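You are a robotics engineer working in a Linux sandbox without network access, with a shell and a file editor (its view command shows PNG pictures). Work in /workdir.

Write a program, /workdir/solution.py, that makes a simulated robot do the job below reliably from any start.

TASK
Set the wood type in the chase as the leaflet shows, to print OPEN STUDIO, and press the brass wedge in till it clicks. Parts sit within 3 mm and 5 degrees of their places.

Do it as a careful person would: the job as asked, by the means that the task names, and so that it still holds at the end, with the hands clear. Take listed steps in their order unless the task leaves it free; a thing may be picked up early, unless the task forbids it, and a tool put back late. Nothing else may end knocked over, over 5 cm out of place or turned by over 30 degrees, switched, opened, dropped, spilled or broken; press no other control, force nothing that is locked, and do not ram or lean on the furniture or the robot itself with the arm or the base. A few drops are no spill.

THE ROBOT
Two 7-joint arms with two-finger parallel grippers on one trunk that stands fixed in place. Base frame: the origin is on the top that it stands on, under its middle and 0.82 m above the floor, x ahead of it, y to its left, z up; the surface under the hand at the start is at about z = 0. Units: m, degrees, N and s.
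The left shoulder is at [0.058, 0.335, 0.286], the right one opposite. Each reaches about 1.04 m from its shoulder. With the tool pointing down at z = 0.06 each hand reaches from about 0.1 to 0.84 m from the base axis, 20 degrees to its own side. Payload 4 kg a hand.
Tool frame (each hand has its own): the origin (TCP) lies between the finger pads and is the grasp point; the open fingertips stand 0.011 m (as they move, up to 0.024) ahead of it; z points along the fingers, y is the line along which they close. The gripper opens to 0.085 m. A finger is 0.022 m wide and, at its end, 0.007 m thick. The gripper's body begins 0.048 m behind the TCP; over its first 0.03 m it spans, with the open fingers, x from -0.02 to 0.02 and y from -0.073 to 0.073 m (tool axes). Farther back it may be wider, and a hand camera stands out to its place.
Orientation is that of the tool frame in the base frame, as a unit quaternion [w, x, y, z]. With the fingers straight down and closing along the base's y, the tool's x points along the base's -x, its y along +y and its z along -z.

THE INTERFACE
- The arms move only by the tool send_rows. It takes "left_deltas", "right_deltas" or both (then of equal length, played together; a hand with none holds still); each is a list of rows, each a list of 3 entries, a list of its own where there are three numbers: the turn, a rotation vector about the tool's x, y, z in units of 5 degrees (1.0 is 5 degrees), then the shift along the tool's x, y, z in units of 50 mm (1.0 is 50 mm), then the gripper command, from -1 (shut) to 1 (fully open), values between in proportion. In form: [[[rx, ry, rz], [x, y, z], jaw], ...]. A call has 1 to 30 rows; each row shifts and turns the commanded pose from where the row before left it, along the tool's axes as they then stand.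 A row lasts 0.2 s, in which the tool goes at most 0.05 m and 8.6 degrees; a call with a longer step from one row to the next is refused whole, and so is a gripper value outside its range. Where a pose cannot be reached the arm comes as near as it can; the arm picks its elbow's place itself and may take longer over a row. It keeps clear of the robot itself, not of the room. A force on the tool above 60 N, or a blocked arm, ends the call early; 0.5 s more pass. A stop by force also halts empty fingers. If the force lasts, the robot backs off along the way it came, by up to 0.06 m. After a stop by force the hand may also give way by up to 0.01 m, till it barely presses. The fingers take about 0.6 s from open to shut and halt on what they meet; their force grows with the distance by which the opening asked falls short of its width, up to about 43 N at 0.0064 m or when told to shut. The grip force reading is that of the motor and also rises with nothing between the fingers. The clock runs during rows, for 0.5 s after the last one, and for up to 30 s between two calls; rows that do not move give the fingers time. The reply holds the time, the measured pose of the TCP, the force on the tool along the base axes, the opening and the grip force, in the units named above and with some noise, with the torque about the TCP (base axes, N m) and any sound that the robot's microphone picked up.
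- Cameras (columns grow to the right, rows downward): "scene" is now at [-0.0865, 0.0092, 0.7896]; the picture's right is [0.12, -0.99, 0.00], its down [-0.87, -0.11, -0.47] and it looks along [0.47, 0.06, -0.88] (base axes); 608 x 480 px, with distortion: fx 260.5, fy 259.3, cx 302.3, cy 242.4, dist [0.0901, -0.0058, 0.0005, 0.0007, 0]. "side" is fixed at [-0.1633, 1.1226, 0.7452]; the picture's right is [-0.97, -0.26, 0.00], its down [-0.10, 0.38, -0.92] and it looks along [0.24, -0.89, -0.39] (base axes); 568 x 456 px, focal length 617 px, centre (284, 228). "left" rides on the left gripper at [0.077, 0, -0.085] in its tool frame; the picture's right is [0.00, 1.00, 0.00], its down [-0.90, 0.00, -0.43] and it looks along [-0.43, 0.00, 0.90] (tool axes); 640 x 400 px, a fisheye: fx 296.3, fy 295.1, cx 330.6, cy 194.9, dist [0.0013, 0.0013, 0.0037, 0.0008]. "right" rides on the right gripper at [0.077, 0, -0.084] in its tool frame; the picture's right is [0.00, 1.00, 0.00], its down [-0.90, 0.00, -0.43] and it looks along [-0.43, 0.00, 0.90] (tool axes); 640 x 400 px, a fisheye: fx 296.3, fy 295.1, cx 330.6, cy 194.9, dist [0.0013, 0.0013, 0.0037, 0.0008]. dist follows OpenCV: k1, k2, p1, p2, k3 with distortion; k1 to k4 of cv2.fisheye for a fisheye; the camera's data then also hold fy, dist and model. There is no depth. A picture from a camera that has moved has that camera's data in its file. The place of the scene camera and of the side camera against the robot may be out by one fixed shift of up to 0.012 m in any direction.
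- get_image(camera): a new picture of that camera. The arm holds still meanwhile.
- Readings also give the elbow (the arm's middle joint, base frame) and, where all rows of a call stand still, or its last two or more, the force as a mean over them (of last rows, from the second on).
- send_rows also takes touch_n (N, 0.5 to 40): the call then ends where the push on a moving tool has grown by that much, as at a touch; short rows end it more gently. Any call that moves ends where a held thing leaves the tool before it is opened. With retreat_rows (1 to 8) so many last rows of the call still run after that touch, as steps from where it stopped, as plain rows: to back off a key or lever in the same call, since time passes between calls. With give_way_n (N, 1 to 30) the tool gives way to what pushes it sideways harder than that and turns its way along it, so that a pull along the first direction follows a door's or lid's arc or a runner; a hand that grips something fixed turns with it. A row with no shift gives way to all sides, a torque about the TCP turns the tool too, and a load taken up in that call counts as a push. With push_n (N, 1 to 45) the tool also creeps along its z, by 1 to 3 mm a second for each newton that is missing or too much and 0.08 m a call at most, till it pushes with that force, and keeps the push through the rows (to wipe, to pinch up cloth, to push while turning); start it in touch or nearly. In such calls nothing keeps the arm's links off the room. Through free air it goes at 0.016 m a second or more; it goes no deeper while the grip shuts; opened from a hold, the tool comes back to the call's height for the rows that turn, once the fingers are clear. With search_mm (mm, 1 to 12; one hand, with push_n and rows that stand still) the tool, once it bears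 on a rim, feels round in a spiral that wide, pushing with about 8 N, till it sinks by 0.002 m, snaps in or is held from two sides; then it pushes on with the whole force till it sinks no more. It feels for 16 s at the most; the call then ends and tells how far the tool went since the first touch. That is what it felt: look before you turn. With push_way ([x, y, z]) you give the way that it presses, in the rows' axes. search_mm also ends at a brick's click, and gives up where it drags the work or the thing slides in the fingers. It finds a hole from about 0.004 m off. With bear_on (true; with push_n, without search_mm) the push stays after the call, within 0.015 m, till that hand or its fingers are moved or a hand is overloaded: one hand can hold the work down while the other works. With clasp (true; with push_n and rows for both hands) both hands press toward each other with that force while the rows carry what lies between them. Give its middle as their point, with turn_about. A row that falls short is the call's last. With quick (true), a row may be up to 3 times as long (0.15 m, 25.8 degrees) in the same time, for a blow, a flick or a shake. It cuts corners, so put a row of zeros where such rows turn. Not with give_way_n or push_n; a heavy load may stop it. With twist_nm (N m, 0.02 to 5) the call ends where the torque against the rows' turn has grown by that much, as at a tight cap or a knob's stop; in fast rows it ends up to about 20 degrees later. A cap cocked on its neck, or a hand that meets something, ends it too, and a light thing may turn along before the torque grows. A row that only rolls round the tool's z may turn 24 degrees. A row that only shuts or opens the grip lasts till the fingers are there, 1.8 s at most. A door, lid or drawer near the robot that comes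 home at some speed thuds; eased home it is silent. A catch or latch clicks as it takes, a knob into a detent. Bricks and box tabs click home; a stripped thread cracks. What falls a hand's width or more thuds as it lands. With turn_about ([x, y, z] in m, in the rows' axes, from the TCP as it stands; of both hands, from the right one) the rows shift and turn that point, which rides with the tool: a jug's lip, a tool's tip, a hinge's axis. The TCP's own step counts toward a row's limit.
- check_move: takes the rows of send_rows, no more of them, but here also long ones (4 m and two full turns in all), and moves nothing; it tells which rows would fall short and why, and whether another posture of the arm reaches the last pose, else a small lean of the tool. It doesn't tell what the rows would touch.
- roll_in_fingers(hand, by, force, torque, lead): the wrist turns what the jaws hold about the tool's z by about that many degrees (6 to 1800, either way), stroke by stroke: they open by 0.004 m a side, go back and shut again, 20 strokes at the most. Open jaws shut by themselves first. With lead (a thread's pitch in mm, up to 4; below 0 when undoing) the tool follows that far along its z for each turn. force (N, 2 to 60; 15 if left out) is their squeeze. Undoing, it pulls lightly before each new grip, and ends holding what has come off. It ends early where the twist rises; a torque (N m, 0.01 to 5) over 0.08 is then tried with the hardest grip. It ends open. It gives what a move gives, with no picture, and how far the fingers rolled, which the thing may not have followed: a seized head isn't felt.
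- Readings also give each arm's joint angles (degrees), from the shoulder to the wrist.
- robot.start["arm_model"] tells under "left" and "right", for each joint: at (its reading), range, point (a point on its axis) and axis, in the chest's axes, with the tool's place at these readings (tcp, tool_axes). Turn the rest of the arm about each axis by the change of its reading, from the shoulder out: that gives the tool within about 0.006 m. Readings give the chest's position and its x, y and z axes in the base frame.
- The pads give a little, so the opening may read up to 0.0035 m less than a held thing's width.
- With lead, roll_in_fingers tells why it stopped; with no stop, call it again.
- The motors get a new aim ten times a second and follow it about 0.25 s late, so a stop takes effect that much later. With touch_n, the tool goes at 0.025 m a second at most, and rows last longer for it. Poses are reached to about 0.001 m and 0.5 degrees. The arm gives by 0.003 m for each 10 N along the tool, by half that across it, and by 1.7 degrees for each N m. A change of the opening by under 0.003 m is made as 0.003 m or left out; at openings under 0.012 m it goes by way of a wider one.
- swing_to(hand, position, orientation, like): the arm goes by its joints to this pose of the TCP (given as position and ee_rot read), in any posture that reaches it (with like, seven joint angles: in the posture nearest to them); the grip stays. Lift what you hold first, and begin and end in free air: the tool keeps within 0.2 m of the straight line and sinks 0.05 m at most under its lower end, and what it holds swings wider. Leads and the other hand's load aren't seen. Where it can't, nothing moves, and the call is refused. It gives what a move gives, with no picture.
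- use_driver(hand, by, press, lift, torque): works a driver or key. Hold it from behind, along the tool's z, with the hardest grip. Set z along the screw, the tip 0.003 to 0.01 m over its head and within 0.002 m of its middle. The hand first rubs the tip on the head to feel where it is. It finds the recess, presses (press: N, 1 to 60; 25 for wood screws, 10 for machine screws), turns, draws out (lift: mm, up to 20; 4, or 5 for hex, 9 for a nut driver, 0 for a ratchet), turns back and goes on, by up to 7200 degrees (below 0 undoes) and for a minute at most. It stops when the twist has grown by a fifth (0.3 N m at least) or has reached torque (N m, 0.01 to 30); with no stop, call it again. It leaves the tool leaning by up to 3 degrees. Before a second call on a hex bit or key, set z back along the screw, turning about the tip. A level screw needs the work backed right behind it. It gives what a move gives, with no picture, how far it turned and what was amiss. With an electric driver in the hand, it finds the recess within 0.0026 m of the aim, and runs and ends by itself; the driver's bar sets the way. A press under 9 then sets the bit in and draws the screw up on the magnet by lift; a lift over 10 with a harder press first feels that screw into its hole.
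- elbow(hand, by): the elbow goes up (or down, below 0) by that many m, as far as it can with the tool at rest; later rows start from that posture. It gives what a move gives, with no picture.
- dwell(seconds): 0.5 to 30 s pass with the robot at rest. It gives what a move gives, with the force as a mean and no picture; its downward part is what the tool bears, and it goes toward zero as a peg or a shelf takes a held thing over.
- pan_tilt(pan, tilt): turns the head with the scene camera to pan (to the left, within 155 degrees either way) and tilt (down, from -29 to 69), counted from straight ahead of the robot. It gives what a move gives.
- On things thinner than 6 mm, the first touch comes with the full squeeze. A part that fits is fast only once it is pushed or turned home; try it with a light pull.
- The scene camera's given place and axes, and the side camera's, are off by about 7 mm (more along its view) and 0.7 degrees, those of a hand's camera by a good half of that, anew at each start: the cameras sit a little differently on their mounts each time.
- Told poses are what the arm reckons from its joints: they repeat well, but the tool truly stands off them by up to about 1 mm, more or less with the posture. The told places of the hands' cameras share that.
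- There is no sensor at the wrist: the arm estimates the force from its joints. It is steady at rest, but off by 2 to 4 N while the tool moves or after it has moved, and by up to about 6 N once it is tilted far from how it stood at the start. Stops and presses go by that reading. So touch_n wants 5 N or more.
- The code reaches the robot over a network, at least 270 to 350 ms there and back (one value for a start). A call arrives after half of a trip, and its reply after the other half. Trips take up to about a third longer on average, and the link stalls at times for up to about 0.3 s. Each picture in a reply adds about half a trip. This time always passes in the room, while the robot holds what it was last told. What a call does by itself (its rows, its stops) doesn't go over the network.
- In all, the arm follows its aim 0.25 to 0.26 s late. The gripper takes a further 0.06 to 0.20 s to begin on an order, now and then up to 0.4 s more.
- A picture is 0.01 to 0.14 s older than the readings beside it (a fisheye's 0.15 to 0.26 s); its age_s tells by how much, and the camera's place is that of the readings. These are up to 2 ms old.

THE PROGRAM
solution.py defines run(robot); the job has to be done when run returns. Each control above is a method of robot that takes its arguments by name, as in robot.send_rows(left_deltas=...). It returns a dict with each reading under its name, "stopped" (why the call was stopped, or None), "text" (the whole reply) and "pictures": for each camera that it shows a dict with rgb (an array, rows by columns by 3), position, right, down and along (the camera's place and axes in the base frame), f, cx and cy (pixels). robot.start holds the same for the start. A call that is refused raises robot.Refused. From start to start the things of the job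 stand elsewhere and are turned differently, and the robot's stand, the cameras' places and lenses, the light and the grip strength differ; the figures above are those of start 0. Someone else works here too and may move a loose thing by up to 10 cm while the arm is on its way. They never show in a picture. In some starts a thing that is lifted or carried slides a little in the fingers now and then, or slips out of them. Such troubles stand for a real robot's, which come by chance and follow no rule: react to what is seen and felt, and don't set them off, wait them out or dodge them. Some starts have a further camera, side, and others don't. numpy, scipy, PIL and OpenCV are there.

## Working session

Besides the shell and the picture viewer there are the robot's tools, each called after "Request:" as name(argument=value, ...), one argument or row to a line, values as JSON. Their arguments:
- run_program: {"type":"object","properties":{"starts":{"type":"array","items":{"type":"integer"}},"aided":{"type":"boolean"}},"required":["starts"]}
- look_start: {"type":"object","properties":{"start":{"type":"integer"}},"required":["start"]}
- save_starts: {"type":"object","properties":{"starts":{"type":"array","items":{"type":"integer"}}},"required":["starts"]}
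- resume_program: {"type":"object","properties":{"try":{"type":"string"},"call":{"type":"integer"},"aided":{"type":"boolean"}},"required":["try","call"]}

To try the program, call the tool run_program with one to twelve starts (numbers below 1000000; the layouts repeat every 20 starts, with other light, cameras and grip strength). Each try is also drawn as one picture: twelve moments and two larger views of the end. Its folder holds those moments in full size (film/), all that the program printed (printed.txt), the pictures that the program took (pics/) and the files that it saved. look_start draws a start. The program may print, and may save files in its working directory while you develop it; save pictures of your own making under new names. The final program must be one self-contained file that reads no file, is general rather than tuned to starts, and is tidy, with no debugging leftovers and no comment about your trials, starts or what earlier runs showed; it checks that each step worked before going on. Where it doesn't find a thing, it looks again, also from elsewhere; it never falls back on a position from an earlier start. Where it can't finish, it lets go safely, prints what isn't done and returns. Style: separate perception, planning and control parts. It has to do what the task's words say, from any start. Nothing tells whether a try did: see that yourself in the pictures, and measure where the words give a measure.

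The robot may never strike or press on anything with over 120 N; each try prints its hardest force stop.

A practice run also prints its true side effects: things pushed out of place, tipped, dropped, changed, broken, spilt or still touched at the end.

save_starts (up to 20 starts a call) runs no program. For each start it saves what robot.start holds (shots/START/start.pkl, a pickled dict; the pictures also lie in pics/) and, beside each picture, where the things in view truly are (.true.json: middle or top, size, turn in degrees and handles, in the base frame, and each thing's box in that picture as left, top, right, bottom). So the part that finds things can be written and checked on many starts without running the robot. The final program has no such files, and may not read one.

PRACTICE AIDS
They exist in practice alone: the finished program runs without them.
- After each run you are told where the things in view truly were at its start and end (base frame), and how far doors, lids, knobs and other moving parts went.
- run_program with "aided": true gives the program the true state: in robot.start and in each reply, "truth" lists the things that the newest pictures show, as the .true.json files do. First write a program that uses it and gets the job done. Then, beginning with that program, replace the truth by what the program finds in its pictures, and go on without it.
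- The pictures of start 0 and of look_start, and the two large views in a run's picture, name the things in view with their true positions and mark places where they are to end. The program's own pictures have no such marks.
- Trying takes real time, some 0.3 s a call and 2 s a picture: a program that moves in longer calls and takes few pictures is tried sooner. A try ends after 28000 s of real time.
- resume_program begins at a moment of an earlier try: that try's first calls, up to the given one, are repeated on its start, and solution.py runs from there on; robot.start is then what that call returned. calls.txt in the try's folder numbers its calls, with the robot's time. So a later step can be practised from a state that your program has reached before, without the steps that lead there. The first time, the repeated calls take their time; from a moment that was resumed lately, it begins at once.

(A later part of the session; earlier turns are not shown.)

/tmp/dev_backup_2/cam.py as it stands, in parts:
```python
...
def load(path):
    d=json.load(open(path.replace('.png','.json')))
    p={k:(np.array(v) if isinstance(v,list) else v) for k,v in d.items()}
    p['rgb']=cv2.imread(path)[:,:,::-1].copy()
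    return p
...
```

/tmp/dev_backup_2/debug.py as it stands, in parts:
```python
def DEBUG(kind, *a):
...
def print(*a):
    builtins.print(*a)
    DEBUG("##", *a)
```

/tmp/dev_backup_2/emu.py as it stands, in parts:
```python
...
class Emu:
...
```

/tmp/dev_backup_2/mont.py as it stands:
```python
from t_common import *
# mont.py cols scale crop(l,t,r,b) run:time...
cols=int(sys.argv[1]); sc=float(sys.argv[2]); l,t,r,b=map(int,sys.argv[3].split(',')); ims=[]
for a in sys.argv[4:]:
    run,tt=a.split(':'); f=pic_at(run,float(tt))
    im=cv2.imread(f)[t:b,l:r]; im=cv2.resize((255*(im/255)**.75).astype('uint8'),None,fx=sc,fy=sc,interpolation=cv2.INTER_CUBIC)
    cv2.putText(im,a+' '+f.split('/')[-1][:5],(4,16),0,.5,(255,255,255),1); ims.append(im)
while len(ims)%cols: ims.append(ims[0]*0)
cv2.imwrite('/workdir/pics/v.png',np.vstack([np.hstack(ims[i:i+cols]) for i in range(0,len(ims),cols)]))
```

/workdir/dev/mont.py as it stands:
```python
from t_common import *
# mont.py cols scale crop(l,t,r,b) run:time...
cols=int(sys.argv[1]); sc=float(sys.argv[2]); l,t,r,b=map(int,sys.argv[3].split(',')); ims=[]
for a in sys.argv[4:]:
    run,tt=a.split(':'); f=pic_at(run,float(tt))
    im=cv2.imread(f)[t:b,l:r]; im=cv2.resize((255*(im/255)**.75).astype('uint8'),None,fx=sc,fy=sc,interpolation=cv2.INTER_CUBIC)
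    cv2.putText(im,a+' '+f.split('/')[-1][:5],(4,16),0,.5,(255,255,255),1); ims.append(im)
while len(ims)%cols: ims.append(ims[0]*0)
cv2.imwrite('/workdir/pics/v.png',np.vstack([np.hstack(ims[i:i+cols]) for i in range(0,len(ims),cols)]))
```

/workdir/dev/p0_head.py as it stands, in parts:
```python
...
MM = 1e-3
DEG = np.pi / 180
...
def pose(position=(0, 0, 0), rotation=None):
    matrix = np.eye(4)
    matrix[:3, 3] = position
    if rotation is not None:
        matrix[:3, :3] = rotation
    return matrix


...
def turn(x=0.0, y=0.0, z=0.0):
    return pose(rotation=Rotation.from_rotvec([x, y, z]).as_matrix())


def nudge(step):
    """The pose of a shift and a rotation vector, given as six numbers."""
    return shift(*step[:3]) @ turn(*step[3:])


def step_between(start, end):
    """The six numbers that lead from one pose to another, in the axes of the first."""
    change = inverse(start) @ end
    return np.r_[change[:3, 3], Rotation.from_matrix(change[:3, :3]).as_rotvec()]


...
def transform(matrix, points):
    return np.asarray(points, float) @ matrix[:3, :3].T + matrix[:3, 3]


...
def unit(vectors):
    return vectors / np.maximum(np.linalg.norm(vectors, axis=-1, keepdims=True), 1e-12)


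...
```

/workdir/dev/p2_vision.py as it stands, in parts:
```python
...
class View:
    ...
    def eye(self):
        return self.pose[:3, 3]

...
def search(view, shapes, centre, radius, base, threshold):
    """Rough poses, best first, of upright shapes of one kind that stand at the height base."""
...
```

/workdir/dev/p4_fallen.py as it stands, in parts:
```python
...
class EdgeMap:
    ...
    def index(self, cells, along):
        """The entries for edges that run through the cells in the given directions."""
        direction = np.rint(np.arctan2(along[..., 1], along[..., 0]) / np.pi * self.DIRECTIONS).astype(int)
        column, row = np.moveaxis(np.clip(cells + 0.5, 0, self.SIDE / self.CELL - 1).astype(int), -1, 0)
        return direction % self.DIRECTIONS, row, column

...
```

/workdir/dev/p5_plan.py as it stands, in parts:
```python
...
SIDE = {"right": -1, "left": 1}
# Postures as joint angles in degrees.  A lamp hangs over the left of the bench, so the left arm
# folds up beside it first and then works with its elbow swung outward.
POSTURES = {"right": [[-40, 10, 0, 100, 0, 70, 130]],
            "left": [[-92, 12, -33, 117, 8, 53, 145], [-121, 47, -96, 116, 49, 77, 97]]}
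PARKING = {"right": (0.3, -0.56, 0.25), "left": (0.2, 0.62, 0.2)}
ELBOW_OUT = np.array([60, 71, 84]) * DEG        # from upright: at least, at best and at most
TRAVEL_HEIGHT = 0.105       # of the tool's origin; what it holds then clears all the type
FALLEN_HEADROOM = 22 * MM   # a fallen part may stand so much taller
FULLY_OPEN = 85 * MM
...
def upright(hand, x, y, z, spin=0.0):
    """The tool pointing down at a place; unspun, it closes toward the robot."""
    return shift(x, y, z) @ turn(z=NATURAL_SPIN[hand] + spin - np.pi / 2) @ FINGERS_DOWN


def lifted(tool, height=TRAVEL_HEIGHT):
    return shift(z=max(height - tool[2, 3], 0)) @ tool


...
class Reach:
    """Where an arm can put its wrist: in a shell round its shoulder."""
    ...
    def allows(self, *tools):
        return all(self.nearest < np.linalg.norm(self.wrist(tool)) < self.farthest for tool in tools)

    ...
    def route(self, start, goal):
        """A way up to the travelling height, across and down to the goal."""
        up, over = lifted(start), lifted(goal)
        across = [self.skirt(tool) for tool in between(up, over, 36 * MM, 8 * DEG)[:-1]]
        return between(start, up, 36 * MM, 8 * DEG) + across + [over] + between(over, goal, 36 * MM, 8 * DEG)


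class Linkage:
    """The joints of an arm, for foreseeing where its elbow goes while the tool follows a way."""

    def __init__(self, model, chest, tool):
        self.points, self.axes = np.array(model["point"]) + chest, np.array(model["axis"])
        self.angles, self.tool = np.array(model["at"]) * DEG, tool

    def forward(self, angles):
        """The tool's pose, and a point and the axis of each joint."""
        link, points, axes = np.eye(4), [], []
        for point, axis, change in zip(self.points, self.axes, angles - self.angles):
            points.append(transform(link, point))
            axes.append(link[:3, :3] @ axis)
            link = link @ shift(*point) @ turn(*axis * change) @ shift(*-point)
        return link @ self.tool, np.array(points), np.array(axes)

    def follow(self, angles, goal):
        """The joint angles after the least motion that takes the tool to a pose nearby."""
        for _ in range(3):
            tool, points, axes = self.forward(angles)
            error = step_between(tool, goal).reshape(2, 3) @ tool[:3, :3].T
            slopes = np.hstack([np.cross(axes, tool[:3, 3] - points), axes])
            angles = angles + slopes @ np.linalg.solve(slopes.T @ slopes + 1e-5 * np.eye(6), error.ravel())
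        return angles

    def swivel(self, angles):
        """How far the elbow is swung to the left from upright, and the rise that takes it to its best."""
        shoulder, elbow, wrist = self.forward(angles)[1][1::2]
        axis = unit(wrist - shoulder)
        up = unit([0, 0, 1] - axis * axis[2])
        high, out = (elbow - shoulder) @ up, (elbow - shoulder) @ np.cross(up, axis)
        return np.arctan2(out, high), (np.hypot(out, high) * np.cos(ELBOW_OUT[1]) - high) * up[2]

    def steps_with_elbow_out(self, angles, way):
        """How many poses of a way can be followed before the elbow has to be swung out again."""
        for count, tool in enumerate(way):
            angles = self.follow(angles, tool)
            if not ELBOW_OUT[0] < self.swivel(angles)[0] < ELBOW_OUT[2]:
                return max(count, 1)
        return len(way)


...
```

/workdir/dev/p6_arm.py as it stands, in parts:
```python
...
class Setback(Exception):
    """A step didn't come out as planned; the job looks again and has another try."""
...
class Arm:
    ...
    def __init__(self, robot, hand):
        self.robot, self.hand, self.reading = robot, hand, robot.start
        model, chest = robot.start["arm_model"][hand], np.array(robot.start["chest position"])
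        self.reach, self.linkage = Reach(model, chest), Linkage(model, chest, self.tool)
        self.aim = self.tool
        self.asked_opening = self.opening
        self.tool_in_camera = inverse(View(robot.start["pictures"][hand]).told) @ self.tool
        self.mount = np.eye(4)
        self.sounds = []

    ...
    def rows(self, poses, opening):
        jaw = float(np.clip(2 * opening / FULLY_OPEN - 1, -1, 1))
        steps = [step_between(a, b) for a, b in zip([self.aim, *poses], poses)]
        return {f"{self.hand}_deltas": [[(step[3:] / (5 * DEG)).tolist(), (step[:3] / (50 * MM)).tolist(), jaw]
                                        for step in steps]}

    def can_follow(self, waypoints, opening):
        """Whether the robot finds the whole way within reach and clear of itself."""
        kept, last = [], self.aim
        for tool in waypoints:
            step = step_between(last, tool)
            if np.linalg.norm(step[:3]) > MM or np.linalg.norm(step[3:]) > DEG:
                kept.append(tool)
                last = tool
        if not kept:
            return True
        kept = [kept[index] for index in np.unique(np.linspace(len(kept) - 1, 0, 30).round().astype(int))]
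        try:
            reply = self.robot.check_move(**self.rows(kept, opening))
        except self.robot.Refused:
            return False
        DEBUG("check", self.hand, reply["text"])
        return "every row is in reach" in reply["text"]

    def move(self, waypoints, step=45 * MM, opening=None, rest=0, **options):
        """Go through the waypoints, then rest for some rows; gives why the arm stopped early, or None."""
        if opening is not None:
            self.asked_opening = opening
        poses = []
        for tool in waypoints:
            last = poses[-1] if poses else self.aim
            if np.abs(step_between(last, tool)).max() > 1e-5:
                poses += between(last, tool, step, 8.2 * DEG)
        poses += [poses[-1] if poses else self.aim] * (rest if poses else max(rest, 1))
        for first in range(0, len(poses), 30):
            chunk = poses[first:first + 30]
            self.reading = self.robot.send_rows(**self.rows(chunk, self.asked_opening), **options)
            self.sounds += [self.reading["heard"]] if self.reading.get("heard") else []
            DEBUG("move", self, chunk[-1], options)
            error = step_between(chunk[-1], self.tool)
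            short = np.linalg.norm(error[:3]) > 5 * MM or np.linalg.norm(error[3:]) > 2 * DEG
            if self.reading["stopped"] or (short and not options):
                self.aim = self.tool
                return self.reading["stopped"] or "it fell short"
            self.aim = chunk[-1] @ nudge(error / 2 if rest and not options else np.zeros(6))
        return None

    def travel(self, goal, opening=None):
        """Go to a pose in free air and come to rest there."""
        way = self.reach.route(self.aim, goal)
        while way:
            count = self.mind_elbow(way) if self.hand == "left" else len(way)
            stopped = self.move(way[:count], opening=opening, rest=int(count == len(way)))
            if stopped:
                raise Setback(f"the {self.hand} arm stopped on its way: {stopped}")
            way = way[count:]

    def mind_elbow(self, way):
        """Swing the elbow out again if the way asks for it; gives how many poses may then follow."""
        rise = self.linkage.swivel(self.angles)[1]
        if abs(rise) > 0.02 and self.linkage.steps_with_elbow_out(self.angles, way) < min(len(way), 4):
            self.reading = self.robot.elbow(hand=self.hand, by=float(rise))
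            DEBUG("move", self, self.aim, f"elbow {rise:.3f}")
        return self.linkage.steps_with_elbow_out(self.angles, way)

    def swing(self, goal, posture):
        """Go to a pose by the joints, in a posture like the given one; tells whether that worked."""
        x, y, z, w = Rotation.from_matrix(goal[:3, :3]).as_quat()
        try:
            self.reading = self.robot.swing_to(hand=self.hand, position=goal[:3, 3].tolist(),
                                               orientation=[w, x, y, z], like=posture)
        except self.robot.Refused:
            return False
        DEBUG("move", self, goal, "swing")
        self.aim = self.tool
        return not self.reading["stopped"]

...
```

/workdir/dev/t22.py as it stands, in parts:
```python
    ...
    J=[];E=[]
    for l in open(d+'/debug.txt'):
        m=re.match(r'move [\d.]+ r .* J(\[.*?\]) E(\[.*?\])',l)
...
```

View /workdir/pics/v.png

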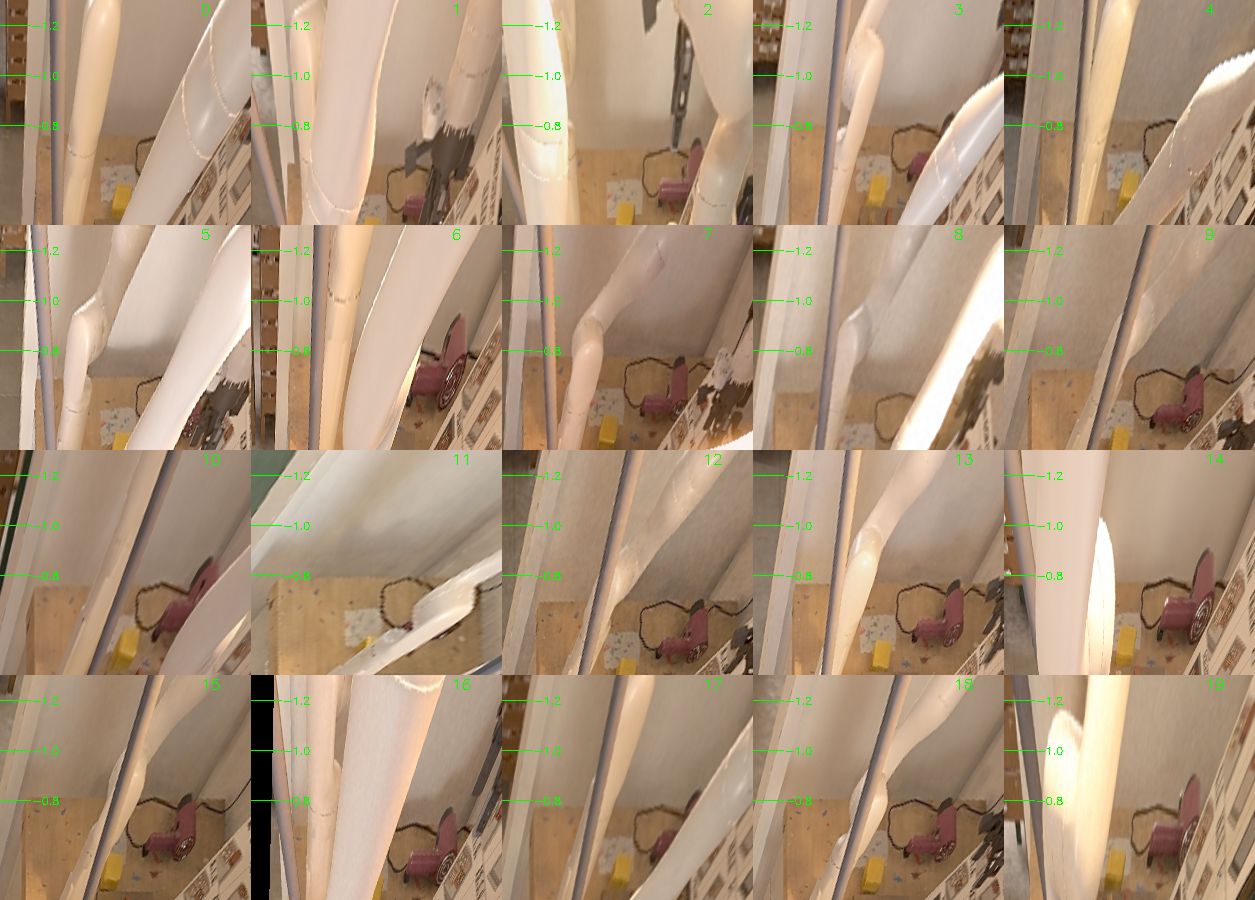

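```bash
cd /workdir/dev && cp -r /workdir/dev /tmp/dev_backup_3 && python3 - <<'E'
import re
s=open('p5_plan.py').read()
a=s.index('# Postures as joint angles'); b=s.index('TRAVEL_HEIGHT =')
s=s[:a]+'''# Postures as joint angles in degrees.  A lamp hangs over the left of the bench, so the left arm
# folds up beside it first and then works with its elbow swung far out; a wall stands on the right.
POSTURES = {"right": [[-100, 22, -74, 108, 22, 67, 108]],
            "left": [[-92, 12, -33, 117, 8, 53, 145], [-121, 47, -96, 116, 49, 77, 97]]}
PARKING = {"right": (0.3, -0.55, 0.25), "left": (0.2, 0.62, 0.2)}
ELBOW_OUT = {"right": np.array([14, 62]) * DEG, "left": np.array([60, 84]) * DEG}    # from upright
RIGHTMOST = -0.57           # for elbow and wrist
'''+s[b:]
a=s.index('class Linkage:'); b=s.index('# ====',a)
s=s[:a]+'''class Linkage:
    """The joints of an arm, for foreseeing its posture while the tool follows a way."""

    def __init__(self, hand, model, chest, tool):
        self.points, self.axes = np.array(model["point"]) + chest, np.array(model["axis"])
        self.angles, self.limits = np.array(model["at"]) * DEG, np.array(model["range"]).T * DEG
        self.hand, self.tool = hand, tool

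    def forward(self, angles):
        """The tool's pose, and a point and the axis of each joint."""
        link, points, axes = np.eye(4), [], []
        for point, axis, change in zip(self.points, self.axes, angles - self.angles):
            points.append(transform(link, point))
            axes.append(link[:3, :3] @ axis)
            rotation = cv2.Rodrigues(axis * change)[0]
            link = link @ pose(point - rotation @ point, rotation)
        return link @ self.tool, np.array(points), np.array(axes)

    def follow(self, angles, goal):
        """The joint angles after the least motion that takes the tool to a pose nearby."""
        for _ in range(3):
            tool, points, axes = self.forward(angles)
            error = step_between(tool, goal).reshape(2, 3) @ tool[:3, :3].T
            slopes = np.hstack([np.cross(axes, tool[:3, 3] - points), axes])
            angles = angles + slopes @ np.linalg.solve(slopes.T @ slopes + 1e-5 * np.eye(6), error.ravel())
        return angles

    def elbow(self, angles):
        return self.forward(angles)[1][3]

    def swivel(self, angles):
        """How far the elbow is swung outward from upright."""
        shoulder, elbow, wrist = self.forward(angles)[1][1::2]
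        axis = unit(wrist - shoulder)
        up = unit([0, 0, 1] - axis * axis[2])
        return np.arctan2((elbow - shoulder) @ np.cross(up, axis) * SIDE[self.hand], (elbow - shoulder) @ up)

    def swung(self, angles, swivel):
        """The joint angles after the elbow has gone to a swivel with the tool at rest."""
        tool = self.forward(angles)[0]
        for _ in range(8):
            _, points, axes = self.forward(angles)
            idle = np.linalg.svd(np.hstack([np.cross(axes, tool[:3, 3] - points), axes]))[0][:, -1]
            now = self.swivel(angles)
            rate = (self.swivel(angles + 1e-3 * idle) - now) / 1e-3
            angles = self.follow(angles + idle * np.clip((swivel - now) / rate, -0.3, 0.3), tool)
        return angles

    def ease(self, angles):
        """How far, as an angle, a posture is from the room, the joints' limits and a straight wrist."""
        _, elbow, wrist = self.forward(angles)[1][1::2]
        swivel, (least, most) = self.swivel(angles), ELBOW_OUT[self.hand]
        return min(swivel - least, most - swivel, angles[5] - 12 * DEG, 3 * (elbow[1] - RIGHTMOST),
                   20 * (wrist[1] - RIGHTMOST), *(angles - self.limits[0]), *(self.limits[1] - angles))

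    def postures(self, angles, way):
        """A posture and those that follow it along a way, for as long as they are at ease."""
        postures = [angles]
        for tool in way:
            angles = self.follow(angles, tool)
            if self.ease(angles) < 0:
                break
            postures.append(angles)
        return postures

    def next_leg(self, angles, way):
        """The postures for the first stretch of a way; where need be, it begins with the elbow swung."""
        legs = [self.postures(angles, way)]
        if len(legs[0]) <= min(len(way), 4):
            for swivel in np.linspace(*ELBOW_OUT[self.hand], 7)[1:-1]:
                start = self.swung(angles, swivel)
                if abs(self.elbow(start) - self.elbow(angles))[2] > 0.012:
                    legs.append(self.postures(start, way))
        return max(legs, key=lambda leg: (len(leg), min(self.ease(leg[0]), self.ease(leg[-1]))))

    def can_follow(self, angles, way):
        while way:
            leg = self.next_leg(angles, way)
            if len(leg) == 1:
                return False
            angles, way = leg[-1], way[len(leg) - 1:]
        return True


'''+s[b:]
open('p5_plan.py','w').write(s)

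s=open('p6_arm.py').read()
s=s.replace("Linkage(model, chest, self.tool)","Linkage(hand, model, chest, self.tool)")
s=s.replace('''        """Whether the robot finds the whole way within reach and clear of itself."""
''','''        """Whether the whole way is within reach, at ease and clear of the robot itself."""
        if not self.linkage.can_follow(self.angles, waypoints):
            DEBUG("uneasy", self.hand)
            return False
''')
a=s.index("        for first in range(0, len(poses), 30):"); b=s.index("    def swing(")
s=s[:a]+'''        for first in range(0, len(poses), 30):
            chunk = poses[first:first + 30]
            stopped = self.send(chunk, **options)
            if not (stopped or options or self.is_at(chunk[-1])):
                stopped = self.send([self.aim] * 3) or (None if self.is_at(self.aim) else "it fell short")
            if stopped:
                self.aim = self.tool
                return stopped
        if rest and not options:
            self.aim = self.aim @ nudge(step_between(self.aim, self.tool) / 2)
        return None

    def send(self, poses, **options):
        self.reading = self.robot.send_rows(**self.rows(poses, self.asked_opening), **options)
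        self.sounds += [self.reading["heard"]] if self.reading.get("heard") else []
        self.aim = poses[-1]
        DEBUG("move", self, poses[-1], options)
        return self.reading["stopped"]

    def is_at(self, tool):
        error = step_between(tool, self.tool)
        return np.linalg.norm(error[:3]) < 5 * MM and np.linalg.norm(error[3:]) < 2 * DEG

    def travel(self, goal, opening=None):
        """Go to a pose in free air and come to rest there, swinging the elbow where the way asks for it."""
        way, linkage = self.reach.route(self.aim, goal), self.linkage
        while way:
            rise = (linkage.elbow(linkage.next_leg(self.angles, way)[0]) - linkage.elbow(self.angles))[2]
            if abs(rise) > 0.01:
                self.reading = self.robot.elbow(hand=self.hand, by=float(rise))
                DEBUG("move", self, self.aim, f"elbow {rise:.3f}")
            count = max(len(linkage.postures(self.angles, way)) - 1, 1)
            stopped = self.move(way[:count], opening=opening, rest=int(count == len(way)))
            if stopped:
                raise Setback(f"the {self.hand} arm stopped on its way: {stopped}")
            way = way[count:]

'''+s[b:]
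open('p6_arm.py','w').write(s)
E
sed -n 60,100p p6_arm.py
cat > t23.py <<'E'
from t12 import *
st=pickle.load(open('/workdir/shots/8/start.pkl','rb'))
for hand in ('right','left'):
    e=Emu(st,hand)
    model,chest=st['arm_model'][hand],np.array(st['chest position']); R=Reach(model,chest); K=Linkage(hand,model,chest,e.T0)
    cur=upright(hand,*PARKING[hand]); q=K.follow(K.follow(np.array(POSTURES[hand][-1])*DEG,cur),cur); print(q/DEG,K.swivel(q)/DEG,K.elbow(q),K.ease(q)/DEG)
    rng=np.random.default_rng(0); el=[];calls=0;n=0;bad=[];legs=0;t0=time.time()
    for i in range(150):
        sp=rng.choice([0,0,0,0,1,-1,np.pi/2,-np.pi/2]); ln=0
        g=upright(hand,rng.uniform(.2,.38),SIDE[hand]*rng.uniform(-.15,.42),rng.choice([.04,.04,.105,.17,.22]),sp)
        if g[2,3]<.1: ln=rng.choice([0,0,0,-38,52,20,-20]); g=g@turn(y=ln*DEG)
        if not R.allows(g,lifted(g)) or (R.wrist(g)+R.shoulder)[0]>.42: continue
        way=R.route(cur,g); n+=1
        if not K.can_follow(q,way): bad.append((*np.round(g[:3,3],2),round(sp/DEG),ln)); continue
        while way:
            leg=K.next_leg(q,way); calls+=leg[0] is not q; legs+=1
            el+=[[*K.elbow(p),K.swivel(p)/DEG,*(p/DEG)] for p in leg]; q=leg[-1]; way=way[len(leg)-1:]
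        cur=g
    print(hand,n,legs,calls,time.time()-t0); print(np.min(el,0)); print(np.max(el,0)); print(np.array(bad))
E
python3 t23.py
```

```text
            if np.linalg.norm(step[:3]) > MM or np.linalg.norm(step[3:]) > DEG:
                kept.append(tool)
                last = tool
        if not kept:
            return True
        kept = [kept[index] for index in np.unique(np.linspace(len(kept) - 1, 0, 30).round().astype(int))]
        try:
            reply = self.robot.check_move(**self.rows(kept, opening))
        except self.robot.Refused:
            return False
        DEBUG("check", self.hand, reply["text"])
        return "every row is in reach" in reply["text"]

    def move(self, waypoints, step=45 * MM, opening=None, rest=0, **options):
        """Go through the waypoints, then rest for some rows; gives why the arm stopped early, or None."""
        if opening is not None:
            self.asked_opening = opening
        poses = []
        for tool in waypoints:
            last = poses[-1] if poses else self.aim
            if np.abs(step_between(last, tool)).max() > 1e-5:
                poses += between(last, tool, step, 8.2 * DEG)
        poses += [poses[-1] if poses else self.aim] * (rest if poses else max(rest, 1))
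        for first in range(0, len(poses), 30):
            chunk = poses[first:first + 30]
            stopped = self.send(chunk, **options)
            if not (stopped or options or self.is_at(chunk[-1])):
                stopped = self.send([self.aim] * 3) or (None if self.is_at(self.aim) else "it fell short")
            if stopped:
                self.aim = self.tool
                return stopped
        if rest and not options:
            self.aim = self.aim @ nudge(step_between(self.aim, self.tool) / 2)
        return None

    def send(self, poses, **options):
        self.reading = self.robot.send_rows(**self.rows(poses, self.asked_opening), **options)
        self.sounds += [self.reading["heard"]] if self.reading.get("heard") else []
        self.aim = poses[-1]
        DEBUG("move", self, poses[-1], options)
        return self.reading["stopped"]
[-101.12   20.35  -75.07  109.54   21.55   66.54  108.07] 25.17642613331603 [ 0.02 -0.47  0.68] 11.176426133316031
right 124 157 39 10.616426229476929
[   0.01   -0.57    0.39   14.01 -110.83   12.15 -123.33   76.8    -5.43    4.82 -171.55]
[  0.46  -0.02   0.7   61.66  57.78  76.26 -21.31 141.51 162.74  93.8  160.2 ]
[[ 0.21 -0.35  0.04 57.   52.  ]
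 [ 0.21  0.14  0.04  0.   52.  ]
 [ 0.31 -0.3   0.04  0.   52.  ]]
[-120.61   47.34  -96.16  115.92   48.58   76.96   97.25] 60.270118033224975 [-0.11  0.59  0.58] 0.27011803322498196
left 121 207 100 19.571800231933594
[  -0.11    0.11    0.3    60.03 -116.21   43.41 -126.8    76.04   33.18   37.38 -137.63]
[  0.48   0.75   0.6   83.94  33.53  88.56 -63.08 140.88 157.59 112.04 116.99]
[]
```

```bash
cd /workdir/dev && python3 - <<'E'
s=open('p5_plan.py').read()
s=s.replace('''                if abs(self.elbow(start) - self.elbow(angles))[2] > 0.012:''','''                if abs(self.elbow(start) - self.elbow(angles))[2] > 0.012 and self.ease(start) > 0:''')
s=s.replace("np.array([14, 62])","np.array([14, 52])")
open('p5_plan.py','w').write(s)
import glob,re,json,numpy as np
for h in 'rl':
    E=np.array([json.loads(m.group(1)) for d in glob.glob('/workdir/runs/01[3-7]_*') for l in open(d+'/debug.txt') if (m:=re.match(r'move [\d.]+ %s .* E(\[.*?\])'%h,l))])
    print(h,E.min(0),E.max(0),E[E[:,0].argmax()])
E
python3 t23.py; grep -h "elbow -\?0" ../runs/015_start22/debug.txt | cut -c1-220 | head -5
```

```text
r [-0.04 -0.65  0.29] [0.4  0.09 0.71] [ 0.4  -0.3   0.54]
l [-0.12 -0.08  0.27] [0.48 0.75 0.7 ] [0.48 0.37 0.33]
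[-101.12   20.35  -75.07  109.54   21.55   66.54  108.07] 25.17642613331603 [ 0.02 -0.47  0.68] 11.176426133316031
right 124 166 52 12.734080076217651
[   0.01   -0.57    0.46   14.02 -110.83   11.74 -121.92   76.77  -26.03   12.99 -174.06]
[  0.44  -0.01   0.7   51.92  60.59  65.42 -19.36 141.61 169.67  93.42 153.8 ]
[[ 0.21 -0.35  0.04 57.   52.  ]
 [ 0.21  0.14  0.04  0.   52.  ]
 [ 0.31 -0.3   0.04  0.   52.  ]]
[-120.61   47.34  -96.16  115.92   48.58   76.96   97.25] 60.270118033224975 [-0.11  0.59  0.58] 0.27011803322498196
left 121 207 100 19.432214975357056
[  -0.11    0.11    0.3    60.03 -116.21   43.41 -126.8    76.04   33.18   37.38 -137.63]
[  0.48   0.75   0.6   83.94  33.53  88.56 -63.08 140.88 157.59 112.04 116.99]
[]
move 31.1 l [200.0, 620.2, 200.1] e[0.1, 0.8, 0.1] F[0.8, -0.3, -0.8] w85.2 elbow -0.045   J[-119, 54, -102, 116, 53, 84, 91] E[-0.11, 0.62, 0.54]
move 33.7 l [220.0, 517.6, 193.6] e[-0.2, 0.5, -0.4] F[-0.2, -1.9, -1.1] w85.2 elbow -0.035   J[-111, 52, -110, 128, 48, 80, 70] E[-0.07, 0.63, 0.55]
move 36.4 l [234.6, 450.1, 190.0] e[0.9, 1.1, 0.0] F[-0.7, -0.7, -1.2] w85.2 elbow -0.036   J[-98, 52, -115, 133, 46, 80, 51] E[-0.0, 0.65, 0.55]
move 39.9 l [247.9, 381.1, 185.8] e[0.7, 0.3, -0.2] F[1.1, 0.3, -1.6] w85.2 elbow -0.041   J[-81, 50, -117, 136, 45, 77, 31] E[0.09, 0.65, 0.56]
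move 42.2 l [254.7, 347.3, 183.6] e[0.7, 0.6, -0.4] F[0.2, 0.4, -1.2] w85.2 elbow -0.027   J[-71, 50, -116, 136, 45, 77, 21] E[0.15, 0.64, 0.56]
```

```bash
cd /workdir/runs/017_*29 && sed -n '1,128p' debug.txt | grep '^hit' | awk '$NF!="r0.00"' | cut -c1-100 | head -24; echo ...; sed -n '191,398p' debug.txt | grep -v '^move\|^check' | awk '$NF!="r0.00"' | cut -c1-110 | head -90
```

```text
hit T [330.0 249.0 26.0] yaw -91.40 tilt 0.0 s1.00 ncc0.93 r1.48
hit O [259.6 316.1 26.0] yaw 89.02 tilt 0.0 s0.92 ncc0.90 r1.42
hit L [332.0 314.1 26.0] yaw -91.28 tilt 0.0 s0.94 ncc0.90 r1.43
hit I [258.0 250.9 26.0] yaw 88.69 tilt 0.0 s1.00 ncc0.87 r1.26
hit D [189.1 383.2 26.0] yaw -91.27 tilt 0.0 s1.00 ncc0.86 r1.46
hit U [333.9 379.2 26.0] yaw -91.17 tilt 0.0 s1.00 ncc0.86 r1.46
hit D [259.7 316.2 26.0] yaw -91.06 tilt 0.0 s0.77 ncc0.85 r1.27
hit D [259.7 316.1 26.0] yaw 89.11 tilt 0.0 s0.80 ncc0.85 r1.30
hit T [321.4 249.3 26.0] yaw 88.52 tilt 0.0 s0.62 ncc0.85 r1.14
hit E [185.8 253.0 26.0] yaw -90.93 tilt 0.0 s1.00 ncc0.83 r1.45
hit P [335.7 444.3 26.0] yaw -89.99 tilt 0.0 s1.00 ncc0.83 r1.47
hit O [189.1 383.1 26.1] yaw 89.33 tilt 0.0 s0.93 ncc0.82 r1.35
hit S [190.9 448.9 26.0] yaw 89.84 tilt 0.0 s1.00 ncc0.81 r1.45
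hit R [263.5 446.6 26.1] yaw -91.11 tilt 0.0 s1.00 ncc0.80 r1.44
hit D [189.0 383.1 26.0] yaw 89.41 tilt 0.0 s0.88 ncc0.79 r1.28
hit O [187.5 318.0 26.0] yaw 89.83 tilt 0.0 s1.00 ncc0.75 r1.43
hit N [261.5 381.0 26.0] yaw 88.93 tilt 0.0 s0.96 ncc0.74 r1.42
hit D [187.5 317.9 25.9] yaw 89.99 tilt 0.0 s0.92 ncc0.71 r1.31
hit D [187.4 318.0 26.0] yaw -90.02 tilt 0.0 s0.85 ncc0.70 r1.26
hit L [339.5 321.5 25.9] yaw 89.10 tilt 0.0 s0.89 ncc0.67 r1.15
hit U [341.3 379.1 25.9] yaw 88.82 tilt 0.0 s0.85 ncc0.66 r1.19
hit U [330.4 259.2 26.0] yaw 88.75 tilt 0.0 s0.59 ncc0.62 r1.07
hit T [334.1 389.3 26.0] yaw 89.17 tilt 0.0 s0.74 ncc0.62 r1.15
hit I [262.6 436.9 26.1] yaw 88.85 tilt 0.0 s1.00 ncc0.62 r1.12
...
## O is set
## another try: P is not where it was
hit U [333.9 378.3 26.0] yaw -91.32 tilt 0.0 s0.71 ncc0.00 r0.98
hit R [263.6 445.3 26.0] yaw -91.64 tilt 0.0 s1.00 ncc0.00 r1.50
hit L [332.5 313.5 26.0] yaw -91.60 tilt 0.0 s1.00 ncc0.00 r1.50
hit N [262.0 380.1 26.0] yaw -91.21 tilt 0.0 s0.96 ncc0.00 r1.47
hit L [332.5 313.5 26.0] yaw -91.06 tilt 0.0 s1.00 ncc0.86 r1.42
hit P [318.5 418.7 26.0] yaw -100.04 tilt 0.0 s1.00 ncc0.83 r1.42
hit N [262.0 380.1 25.9] yaw 89.00 tilt 0.0 s0.96 ncc0.81 r1.39
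hit R [263.6 445.3 26.0] yaw -91.41 tilt 0.0 s1.00 ncc0.79 r1.42
hit P [263.7 445.2 26.0] yaw -91.41 tilt 0.0 s0.77 ncc0.66 r1.19
hit L [319.7 426.5 26.0] yaw 80.90 tilt 0.0 s0.76 ncc0.60 r0.99
hit L [275.3 376.9 26.0] yaw -0.73 tilt 0.0 s0.58 ncc0.57 r0.93
hit I [314.4 400.3 26.0] yaw 79.96 tilt 0.0 s0.50 ncc0.53 r0.80
hit L [270.4 379.9 26.0] yaw 89.03 tilt 0.0 s0.57 ncc0.53 r0.92
hit I [262.1 390.2 26.0] yaw 88.90 tilt 0.0 s0.76 ncc0.53 r0.93
plan left 0.7077063060275135 [ 0. -0.] [-0.  0.] 0 [249. -49.  26.]
## moving P to a better place
hit P [318.5 419.0 26.2] yaw -100.04 tilt 0.0 s0.95 ncc0.00 r1.49
hit P [318.5 419.0 26.2] yaw -100.02 tilt 0.0 s0.95 ncc0.79 r1.41
held P [1.1, 0.1, -0.5, -0.0, 0.1, 0.0] s0.47 #0
hit P [248.9 -50.7 28.7] yaw -91.67 tilt 0.0 s0.53 ncc0.00 r0.85
## INJECT P 40
## another try: injected drop
## P has slipped out of the fingers
refit O [67.7 40.3 0.0] yaw 0.30 tilt 0.0 s0.80
box 3 [270.8 108.3  42.4] 0.73
relief [(2, -511), (2, -514), (178, 0), (178, 0)]
refit O [68.1 40.8 0.1] yaw 0.11 tilt 0.0 s0.92
box 4 [271.3 108.1  42.4] 0.71
relief [(2, -719), (2, -718), (178, 0), (178, 0)]
## P lies tilted by 178 degrees
plan left 19.520267873337648 [-36.  -0.] [52. -0.] 90 [256. 237.  41.]
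## moving P to a better place
## another try: P met something on the board
refit T [-155.4 72.0 -4.0] yaw 0.31 tilt 0.0 s1.00
refit E [-153.7 -72.4 -4.1] yaw 0.85 tilt 0.0 s1.00
refit L [-220.5 71.4 -4.0] yaw 0.11 tilt 0.0 s1.00
refit O [-219.1 -73.4 -4.1] yaw 1.16 tilt 0.0 s1.00
refit N [-285.2 -1.4 -4.0] yaw 1.07 tilt 0.0 s1.00
refit I [-151.7 0.4 -4.1] yaw 0.46 tilt 0.0 s0.48
refit I [-264.3 -65.4 -4.1] yaw 0.74 tilt 0.0 s0.00
box 3 [255.7 236.6  34.9] 0.52
relief [(85, -1), (85, 21), (95, 66), (95, 103)]
refit T [-155.3 72.7 -4.0] yaw 0.43 tilt 0.0 s0.97
refit E [-153.5 -72.2 -4.0] yaw 0.70 tilt 0.0 s0.98
refit L [-220.8 71.3 -4.0] yaw 0.18 tilt 0.0 s0.97
refit O [-219.1 -73.0 -4.1] yaw 0.85 tilt 0.0 s1.00
refit I [-154.2 0.4 -4.0] yaw 0.98 tilt 0.0 s0.00
refit I [-264.3 -65.4 -4.1] yaw 0.74 tilt 0.0 s0.00
box 4 [255.1 237.3  29.4] 0.5
relief [(86, 0), (86, -2), (94, -41), (94, -149)]
## P lies tilted by 86 degrees
plan left 7.851122656134237 [-4.  5.] [-0.  0.] 90 [249. -45.  41.]
```

```bash
cd /workdir/runs/017_*29 && sed -n '308,345p' debug.txt | grep '^move\|^##' | cut -c1-200; cd /workdir/dev; python3 mont.py 3 0.75 0,0,640,400 017_start29:262 017_start29:268 017_start29:272
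```

```text
## moving P to a better place
move 313.7 l [274.5, 97.3, 127.2] e[0.3, -0.4, 0.2] F[-1.6, 2.2, -0.7] w64.5    J[20, 67, -76, 95, 47, 104, -35] E[0.42, 0.21, 0.46]
move 315.1 l [274.3, 97.8, 106.3] e[0.1, 0.1, -0.1] F[-0.3, 2.4, -0.1] w54.2    J[21, 66, -71, 96, 48, 100, -33] E[0.42, 0.2, 0.46]
move 318.0 l [274.5, 97.7, 58.4] e[0.3, 0.0, -0.0] F[-1.3, 3.3, -1.4] w54.2 {'touch_n': 7}   J[22, 71, -68, 97, 52, 96, -34] E[0.43, 0.19, 0.43]
move 319.9 l [274.9, 97.9, 58.4] e[0.7, 0.2, -0.0] F[-1.0, 3.6, -2.6] w40.0    J[22, 71, -68, 97, 52, 96, -34] E[0.43, 0.19, 0.43]
move 321.8 l [274.5, 97.7, 126.6] e[0.3, 0.0, -0.4] F[-1.0, 2.7, -1.7] w40.0    J[20, 64, -72, 96, 46, 102, -33] E[0.42, 0.21, 0.47]
move 324.0 l [263.5, 182.7, 126.4] e[-0.5, 0.2, -0.6] F[0.3, 2.3, 0.2] w40.0    J[-36, 67, -108, 140, 65, 67, -23] E[0.36, 0.57, 0.46]
move 325.6 l [263.8, 182.5, 126.4] e[-0.2, 0.0, -0.6] F[-1.0, 2.5, 0.0] w40.0 elbow 0.062   J[-40, 56, -100, 140, 61, 55, -15] E[0.32, 0.56, 0.52]
move 326.6 l [280.9, 195.2, 126.2] e[-0.4, 0.6, -0.8] F[-0.2, 2.4, -0.5] w40.0    J[-49, 64, -102, 140, 64, 54, -6] E[0.3, 0.62, 0.47]
move 328.0 l [281.2, 195.2, 126.2] e[-0.1, 0.6, -0.8] F[-0.1, 2.1, -1.0] w40.0 elbow 0.036   J[-51, 60, -98, 140, 62, 49, -2] E[0.28, 0.62, 0.51]
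move 329.1 l [290.4, 207.0, 126.8] e[-0.2, 0.3, -0.2] F[0.0, 1.3, -1.3] w40.0    J[-59, 68, -99, 141, 62, 49, 8] E[0.25, 0.67, 0.45]
move 330.5 l [290.4, 207.1, 126.7] e[-0.2, 0.4, -0.3] F[0.2, 1.5, 1.0] w40.0 elbow 0.046   J[-60, 61, -94, 140, 58, 41, 16] E[0.23, 0.65, 0.49]
move 331.6 l [290.4, 219.8, 127.0] e[-0.2, 1.0, 0.0] F[-0.5, 1.0, 0.3] w40.0    J[-68, 71, -95, 140, 57, 44, 26] E[0.2, 0.7, 0.43]
move 333.0 l [290.3, 219.4, 126.7] e[-0.3, 0.6, -0.3] F[-0.6, 2.4, -1.1] w40.0 elbow 0.044   J[-69, 64, -89, 140, 51, 37, 34] E[0.19, 0.68, 0.47]
move 334.0 l [281.1, 231.6, 126.8] e[-0.4, 0.7, -0.2] F[1.1, 1.4, -1.0] w40.0    J[-76, 75, -90, 140, 49, 41, 43] E[0.14, 0.72, 0.4]
move 335.5 l [281.1, 231.4, 126.5] e[-0.4, 0.5, -0.5] F[-0.3, 3.0, -0.7] w40.0 elbow 0.045   J[-76, 68, -84, 140, 42, 35, 53] E[0.14, 0.71, 0.45]
move 336.8 l [256.5, 243.1, 126.7] e[-0.1, 0.1, -0.3] F[-0.3, 2.9, 0.3] w40.0    J[-85, 78, -85, 141, 41, 41, 62] E[0.08, 0.74, 0.38]
move 338.1 l [256.2, 243.6, 99.9] e[-0.4, 0.6, -0.5] F[-0.5, 3.0, 1.0] w40.0    J[-84, 80, -79, 141, 46, 39, 62] E[0.09, 0.74, 0.36]
move 340.7 l [256.1, 242.8, 67.2] e[-0.5, -0.2, 15.3] F[1.3, 2.7, 1.7] w40.0 {'touch_n': 7} stopped in row 9 (left hand): the force on the tool changed by as much as was asked; the commanded pose now 
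## another try: P met something on the board
move 342.4 l [256.0, 243.3, 126.8] e[-0.1, 0.5, -0.2] F[-1.1, 2.0, -1.6] w40.0    J[-85, 78, -84, 141, 41, 41, 62] E[0.09, 0.74, 0.38]
move 343.9 l [256.6, 243.4, 126.5] e[0.5, 0.6, -0.5] F[-0.4, 2.1, -1.3] w40.0 elbow 0.039   J[-84, 72, -79, 141, 34, 37, 72] E[0.09, 0.73, 0.42]
move 344.9 l [284.1, 231.1, 127.3] e[1.0, 0.4, 0.3] F[-0.1, 1.9, -0.3] w40.0    J[-75, 63, -80, 139, 33, 32, 64] E[0.14, 0.69, 0.48]
move 346.5 l [283.6, 230.9, 126.9] e[0.5, 0.2, -0.1] F[-0.8, 3.0, -0.5] w40.0 elbow -0.034   J[-76, 68, -84, 139, 41, 36, 55] E[0.14, 0.71, 0.45]
move 347.6 l [292.1, 218.8, 126.6] e[0.0, 0.2, -0.4] F[-1.1, 2.7, -0.1] w40.0    J[-68, 58, -83, 140, 40, 31, 47] E[0.18, 0.66, 0.52]
move 349.3 l [292.7, 219.1, 127.0] e[0.6, 0.5, 0.0] F[-1.1, 2.3, -0.4] w40.0 elbow -0.044   J[-68, 65, -89, 140, 50, 38, 34] E[0.19, 0.69, 0.47]
move 350.3 l [292.6, 206.7, 126.8] e[0.6, 0.2, -0.2] F[0.4, 3.4, -0.7] w40.0    J[-61, 55, -88, 140, 51, 35, 24] E[0.22, 0.63, 0.53]
move 351.8 l [292.5, 206.6, 126.7] e[0.5, 0.1, -0.3] F[-0.5, 2.8, -0.9] w40.0 elbow -0.037   J[-60, 62, -94, 140, 58, 42, 16] E[0.23, 0.65, 0.49]
move 352.9 l [282.5, 194.6, 126.9] e[-0.0, 0.2, -0.1] F[-0.2, 2.1, -0.5] w40.0    J[-52, 53, -92, 140, 56, 41, 7] E[0.25, 0.6, 0.55]
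move 354.3 l [282.5, 194.6, 126.9] e[-0.0, 0.2, -0.1] F[1.0, 2.0, -0.5] w40.0 elbow -0.037   J[-51, 58, -96, 140, 60, 47, 1] E[0.27, 0.61, 0.52]
move 355.4 l [264.1, 183.3, 126.8] e[0.5, 1.0, -0.2] F[0.6, 2.2, -0.6] w40.0    J[-42, 49, -94, 140, 57, 46, -8] E[0.29, 0.55, 0.57]
move 356.9 l [264.1, 183.1, 126.7] e[0.5, 0.8, -0.3] F[-1.2, 2.3, -1.4] w40.0 elbow -0.047   J[-40, 56, -100, 140, 61, 55, -15] E[0.32, 0.56, 0.52]
move 358.0 l [266.1, 171.3, 126.3] e[0.9, 1.1, -0.7] F[-0.7, 2.3, -0.5] w40.0    J[-29, 52, -95, 135, 58, 58, -18] E[0.34, 0.5, 0.55]
move 359.3 l [265.5, 170.3, 126.6] e[0.3, 0.1, -0.4] F[0.1, 2.3, -0.8] w40.0 elbow -0.036   J[-28, 57, -99, 135, 60, 64, -23] E[0.36, 0.51, 0.52]
move 360.6 l [267.8, 146.0, 126.7] e[-0.4, -0.1, -0.3] F[0.1, 2.0, -1.1] w40.0    J[-9, 54, -88, 124, 53, 74, -27] E[0.39, 0.39, 0.54]
move 362.2 l [268.0, 146.2, 126.7] e[-0.2, 0.1, -0.3] F[0.6, 0.7, -0.8] w40.0 elbow -0.044   J[-8, 61, -95, 124, 57, 82, -34] E[0.42, 0.39, 0.49]
move 364.2 l [274.1, 97.7, 127.0] e[-0.1, 0.0, 0.0] F[-1.4, 2.7, -1.4] w40.0    J[20, 65, -73, 96, 46, 102, -33] E[0.42, 0.21, 0.47]
move 365.5 l [274.5, 98.0, 105.8] e[0.3, 0.3, -0.6] F[0.7, 2.4, -1.4] w40.0    J[21, 67, -71, 96, 48, 100, -34] E[0.42, 0.2, 0.46]
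```

```bash
cd /workdir/runs && grep -n 'hit I \[19[0-9]\.. 3[56]' 017_*29/debug.txt | head -3; python3 - <<'E'
import glob,re,numpy as np,collections
H=collections.Counter()
rows=[]
for d in glob.glob('/workdir/runs/01[3-7]_*'):
    for l in open(d+'/debug.txt'):
        m=re.match(r'hit I \[(\S+) (\S+) (\S+)\] yaw (\S+) tilt \S+ s(\S+) ncc(\S+) r(\S+)',l)
        if m and float(m[7])>0 and float(m[6])>0: rows.append([float(x) for x in m.groups()])
rows=np.array(rows)
for lo in np.arange(.7,1.4,.05):
    r=rows[(rows[:,6]>=lo)&(rows[:,6]<lo+.05)]
    if len(r): print(f'{lo:.2f}',len(r),'ncc',np.percentile(r[:,5],[0,50,100]).round(2),'s',np.percentile(r[:,4],[0,50,100]).round(2))
E
```

```text
71:hit I [196.6 363.4 26.0] yaw 88.45 tilt 0.0 s0.90 ncc0.57 r0.98Traceback (most recent call last):
  File "<stdin>", line 7, in <module>
ValueError: could not convert string to float: 'None'
```

```bash
cd /workdir/runs && python3 - <<'E'
import glob,re,numpy as np,collections
rows=[]
for d in glob.glob('/workdir/runs/01[4-7]_*'):
    for l in open(d+'/debug.txt'):
        m=re.match(r'hit I \[(\S+) (\S+) (\S+)\] yaw (\S+) tilt \S+ s(\S+) ncc([\d.]+) r([\d.]+)',l)
        if m and float(m[7])>0 and float(m[6])>0: rows.append([float(x) for x in m.groups()])
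rows=np.array(rows)
for lo in np.arange(.7,1.4,.05):
    r=rows[(rows[:,6]>=lo)&(rows[:,6]<lo+.05)]
    if len(r): print(f'{lo:.2f}',len(r),'ncc',np.percentile(r[:,5],[0,50,100]).round(2),'s',np.percentile(r[:,4],[0,50,100]).round(2))
E
cat ../dev/t18.py; grep -h 'hit I' 01[4-5]*/debug.txt | awk '$NF!="r0.00"' | awk '{n=substr($(NF-1),4)+0; r=substr($NF,2)+0; if(n>0 && r>1.14) print n, r, $(NF-2)}' | sort -n | head -20 | tr '\n' ';'
```

```text
0.75 2 ncc [0.51 0.51 0.51] s [0.58 0.59 0.6 ]
0.80 11 ncc [0.51 0.56 0.63] s [0.5  0.54 0.67]
0.85 14 ncc [0.51 0.54 0.64] s [0.5  0.6  0.81]
0.90 20 ncc [0.5  0.54 0.65] s [0.5  0.62 0.8 ]
0.95 30 ncc [0.51 0.56 0.63] s [0.52 0.81 0.9 ]
1.00 47 ncc [0.5  0.54 0.62] s [0.56 0.83 1.  ]
1.05 22 ncc [0.5  0.53 0.6 ] s [0.67 0.9  0.98]
1.10 25 ncc [0.51 0.56 0.76] s [0.66 1.   1.  ]
1.15 8 ncc [0.5  0.58 0.81] s [0.82 0.86 1.  ]
1.20 31 ncc [0.51 0.68 0.9 ] s [0.9 1.  1. ]
1.25 9 ncc [0.57 0.81 0.92] s [1. 1. 1.]
from t_common import *
import re
# false positives and misses in all high views of some runs
for run in sys.argv[1:]:
    d=glob.glob(f'/workdir/runs/{run}*')[0]
    m=[l for l in open(d+'/debug.txt') if l.startswith('mount right')][0]
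    c=[float(x) for x in re.findall(r'\[(.*?)\]',m)[1].split()]; yaw=float(re.search(r'yaw (\S+)',m).group(1))
    for p in sorted(glob.glob(d+'/pics/*t.png'))[2:]:
        v=hview(p,run_mount(run,'left' if 'left' in p else 'right'))
        if v.tool[2,3]<0.18: continue
        w=World(); w.move_chase(shift(*np.array(c)*MM)@turn(z=yaw*DEG)); w.board=w.chase.pose.copy(); t=time.time()
        f=[b for k in KINDS for b in w.scan(v,k,v.tool[:3,3],.2)]
        print(os.path.basename(p)[:5],np.round(v.tool[:2,3],2),f'{time.time()-t:.0f}s',' '.join(sorted(b.shape.name[:3]+(str(np.round(w.in_chase(b.pose)[:2,3]*1e3).astype(int)).replace(' ',',') if b.shape.name=='I' else '') for b in f)))
0.5 1.17 s0.85;0.51 1.18 s0.86;0.51 1.22 s0.92;0.52 1.15 s1.00;0.53 1.18 s0.82;0.53 1.22 s1.00;0.54 1.21 s0.96;0.55 1.15 s1.00;0.56 1.21 s0.90;0.57 1.15 s1.00;0.57 1.19 s0.85;0.57 1.27 s1.00;0.58 1.21 s0.92;0.59 1.16 s0.87;0.59 1.16 s0.89;0.6 1.21 s1.00;0.6 1.26 s1.00;0.61 1.17 s1.00;0.64 1.24 s1.00;0.65 1.21 s0.91;
```

```bash
cd /workdir/runs && python3 - <<'E'
import glob,re,numpy as np,collections
T=[];F=[]
for d in sorted(glob.glob('/workdir/runs/01[2-7]_*')):
    L=open(d+'/debug.txt').read().split('\n')
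    m=[l for l in L if l.startswith('mount left')]
    if not m: continue
    m=m[0]
    c=np.array([float(x) for x in re.findall(r'\[(.*?)\]',m)[1].split()]); yaw=np.radians(float(re.search(r'yaw (\S+)',m).group(1)))
    at=c[:2]-153*np.array([np.cos(yaw),np.sin(yaw)])
    t=[];f=[]
    for l in L:
        if l.startswith('mount right'): break
        m=re.match(r'hit I \[(\S+) (\S+) (\S+)\] yaw (\S+) tilt \S+ s(\S+) ncc([\d.]+) r([\d.]+)',l)
        if m and float(m[7])>0: (t if np.hypot(float(m[1])-at[0],float(m[2])-at[1])<10 else f).append(float(m[7]))
    T.append(max(t,default=0)); F.append(max(f,default=0))
print(sorted(T)); print(sorted(F))
E
```

```text
[0.88, 0.88, 0.9, 0.95, 0.95, 0.96, 1.15, 1.2, 1.21, 1.21, 1.21, 1.22, 1.22, 1.22, 1.23, 1.23, 1.24, 1.24, 1.25, 1.25, 1.26, 1.26, 1.26, 1.27, 1.27]
[0.78, 0.79, 0.8, 0.8, 0.85, 0.86, 0.99, 1.02, 1.04, 1.06, 1.08, 1.08, 1.11, 1.12, 1.12, 1.12, 1.12, 1.13, 1.14, 1.14, 1.15, 1.15, 1.15, 1.15, 1.17]
```

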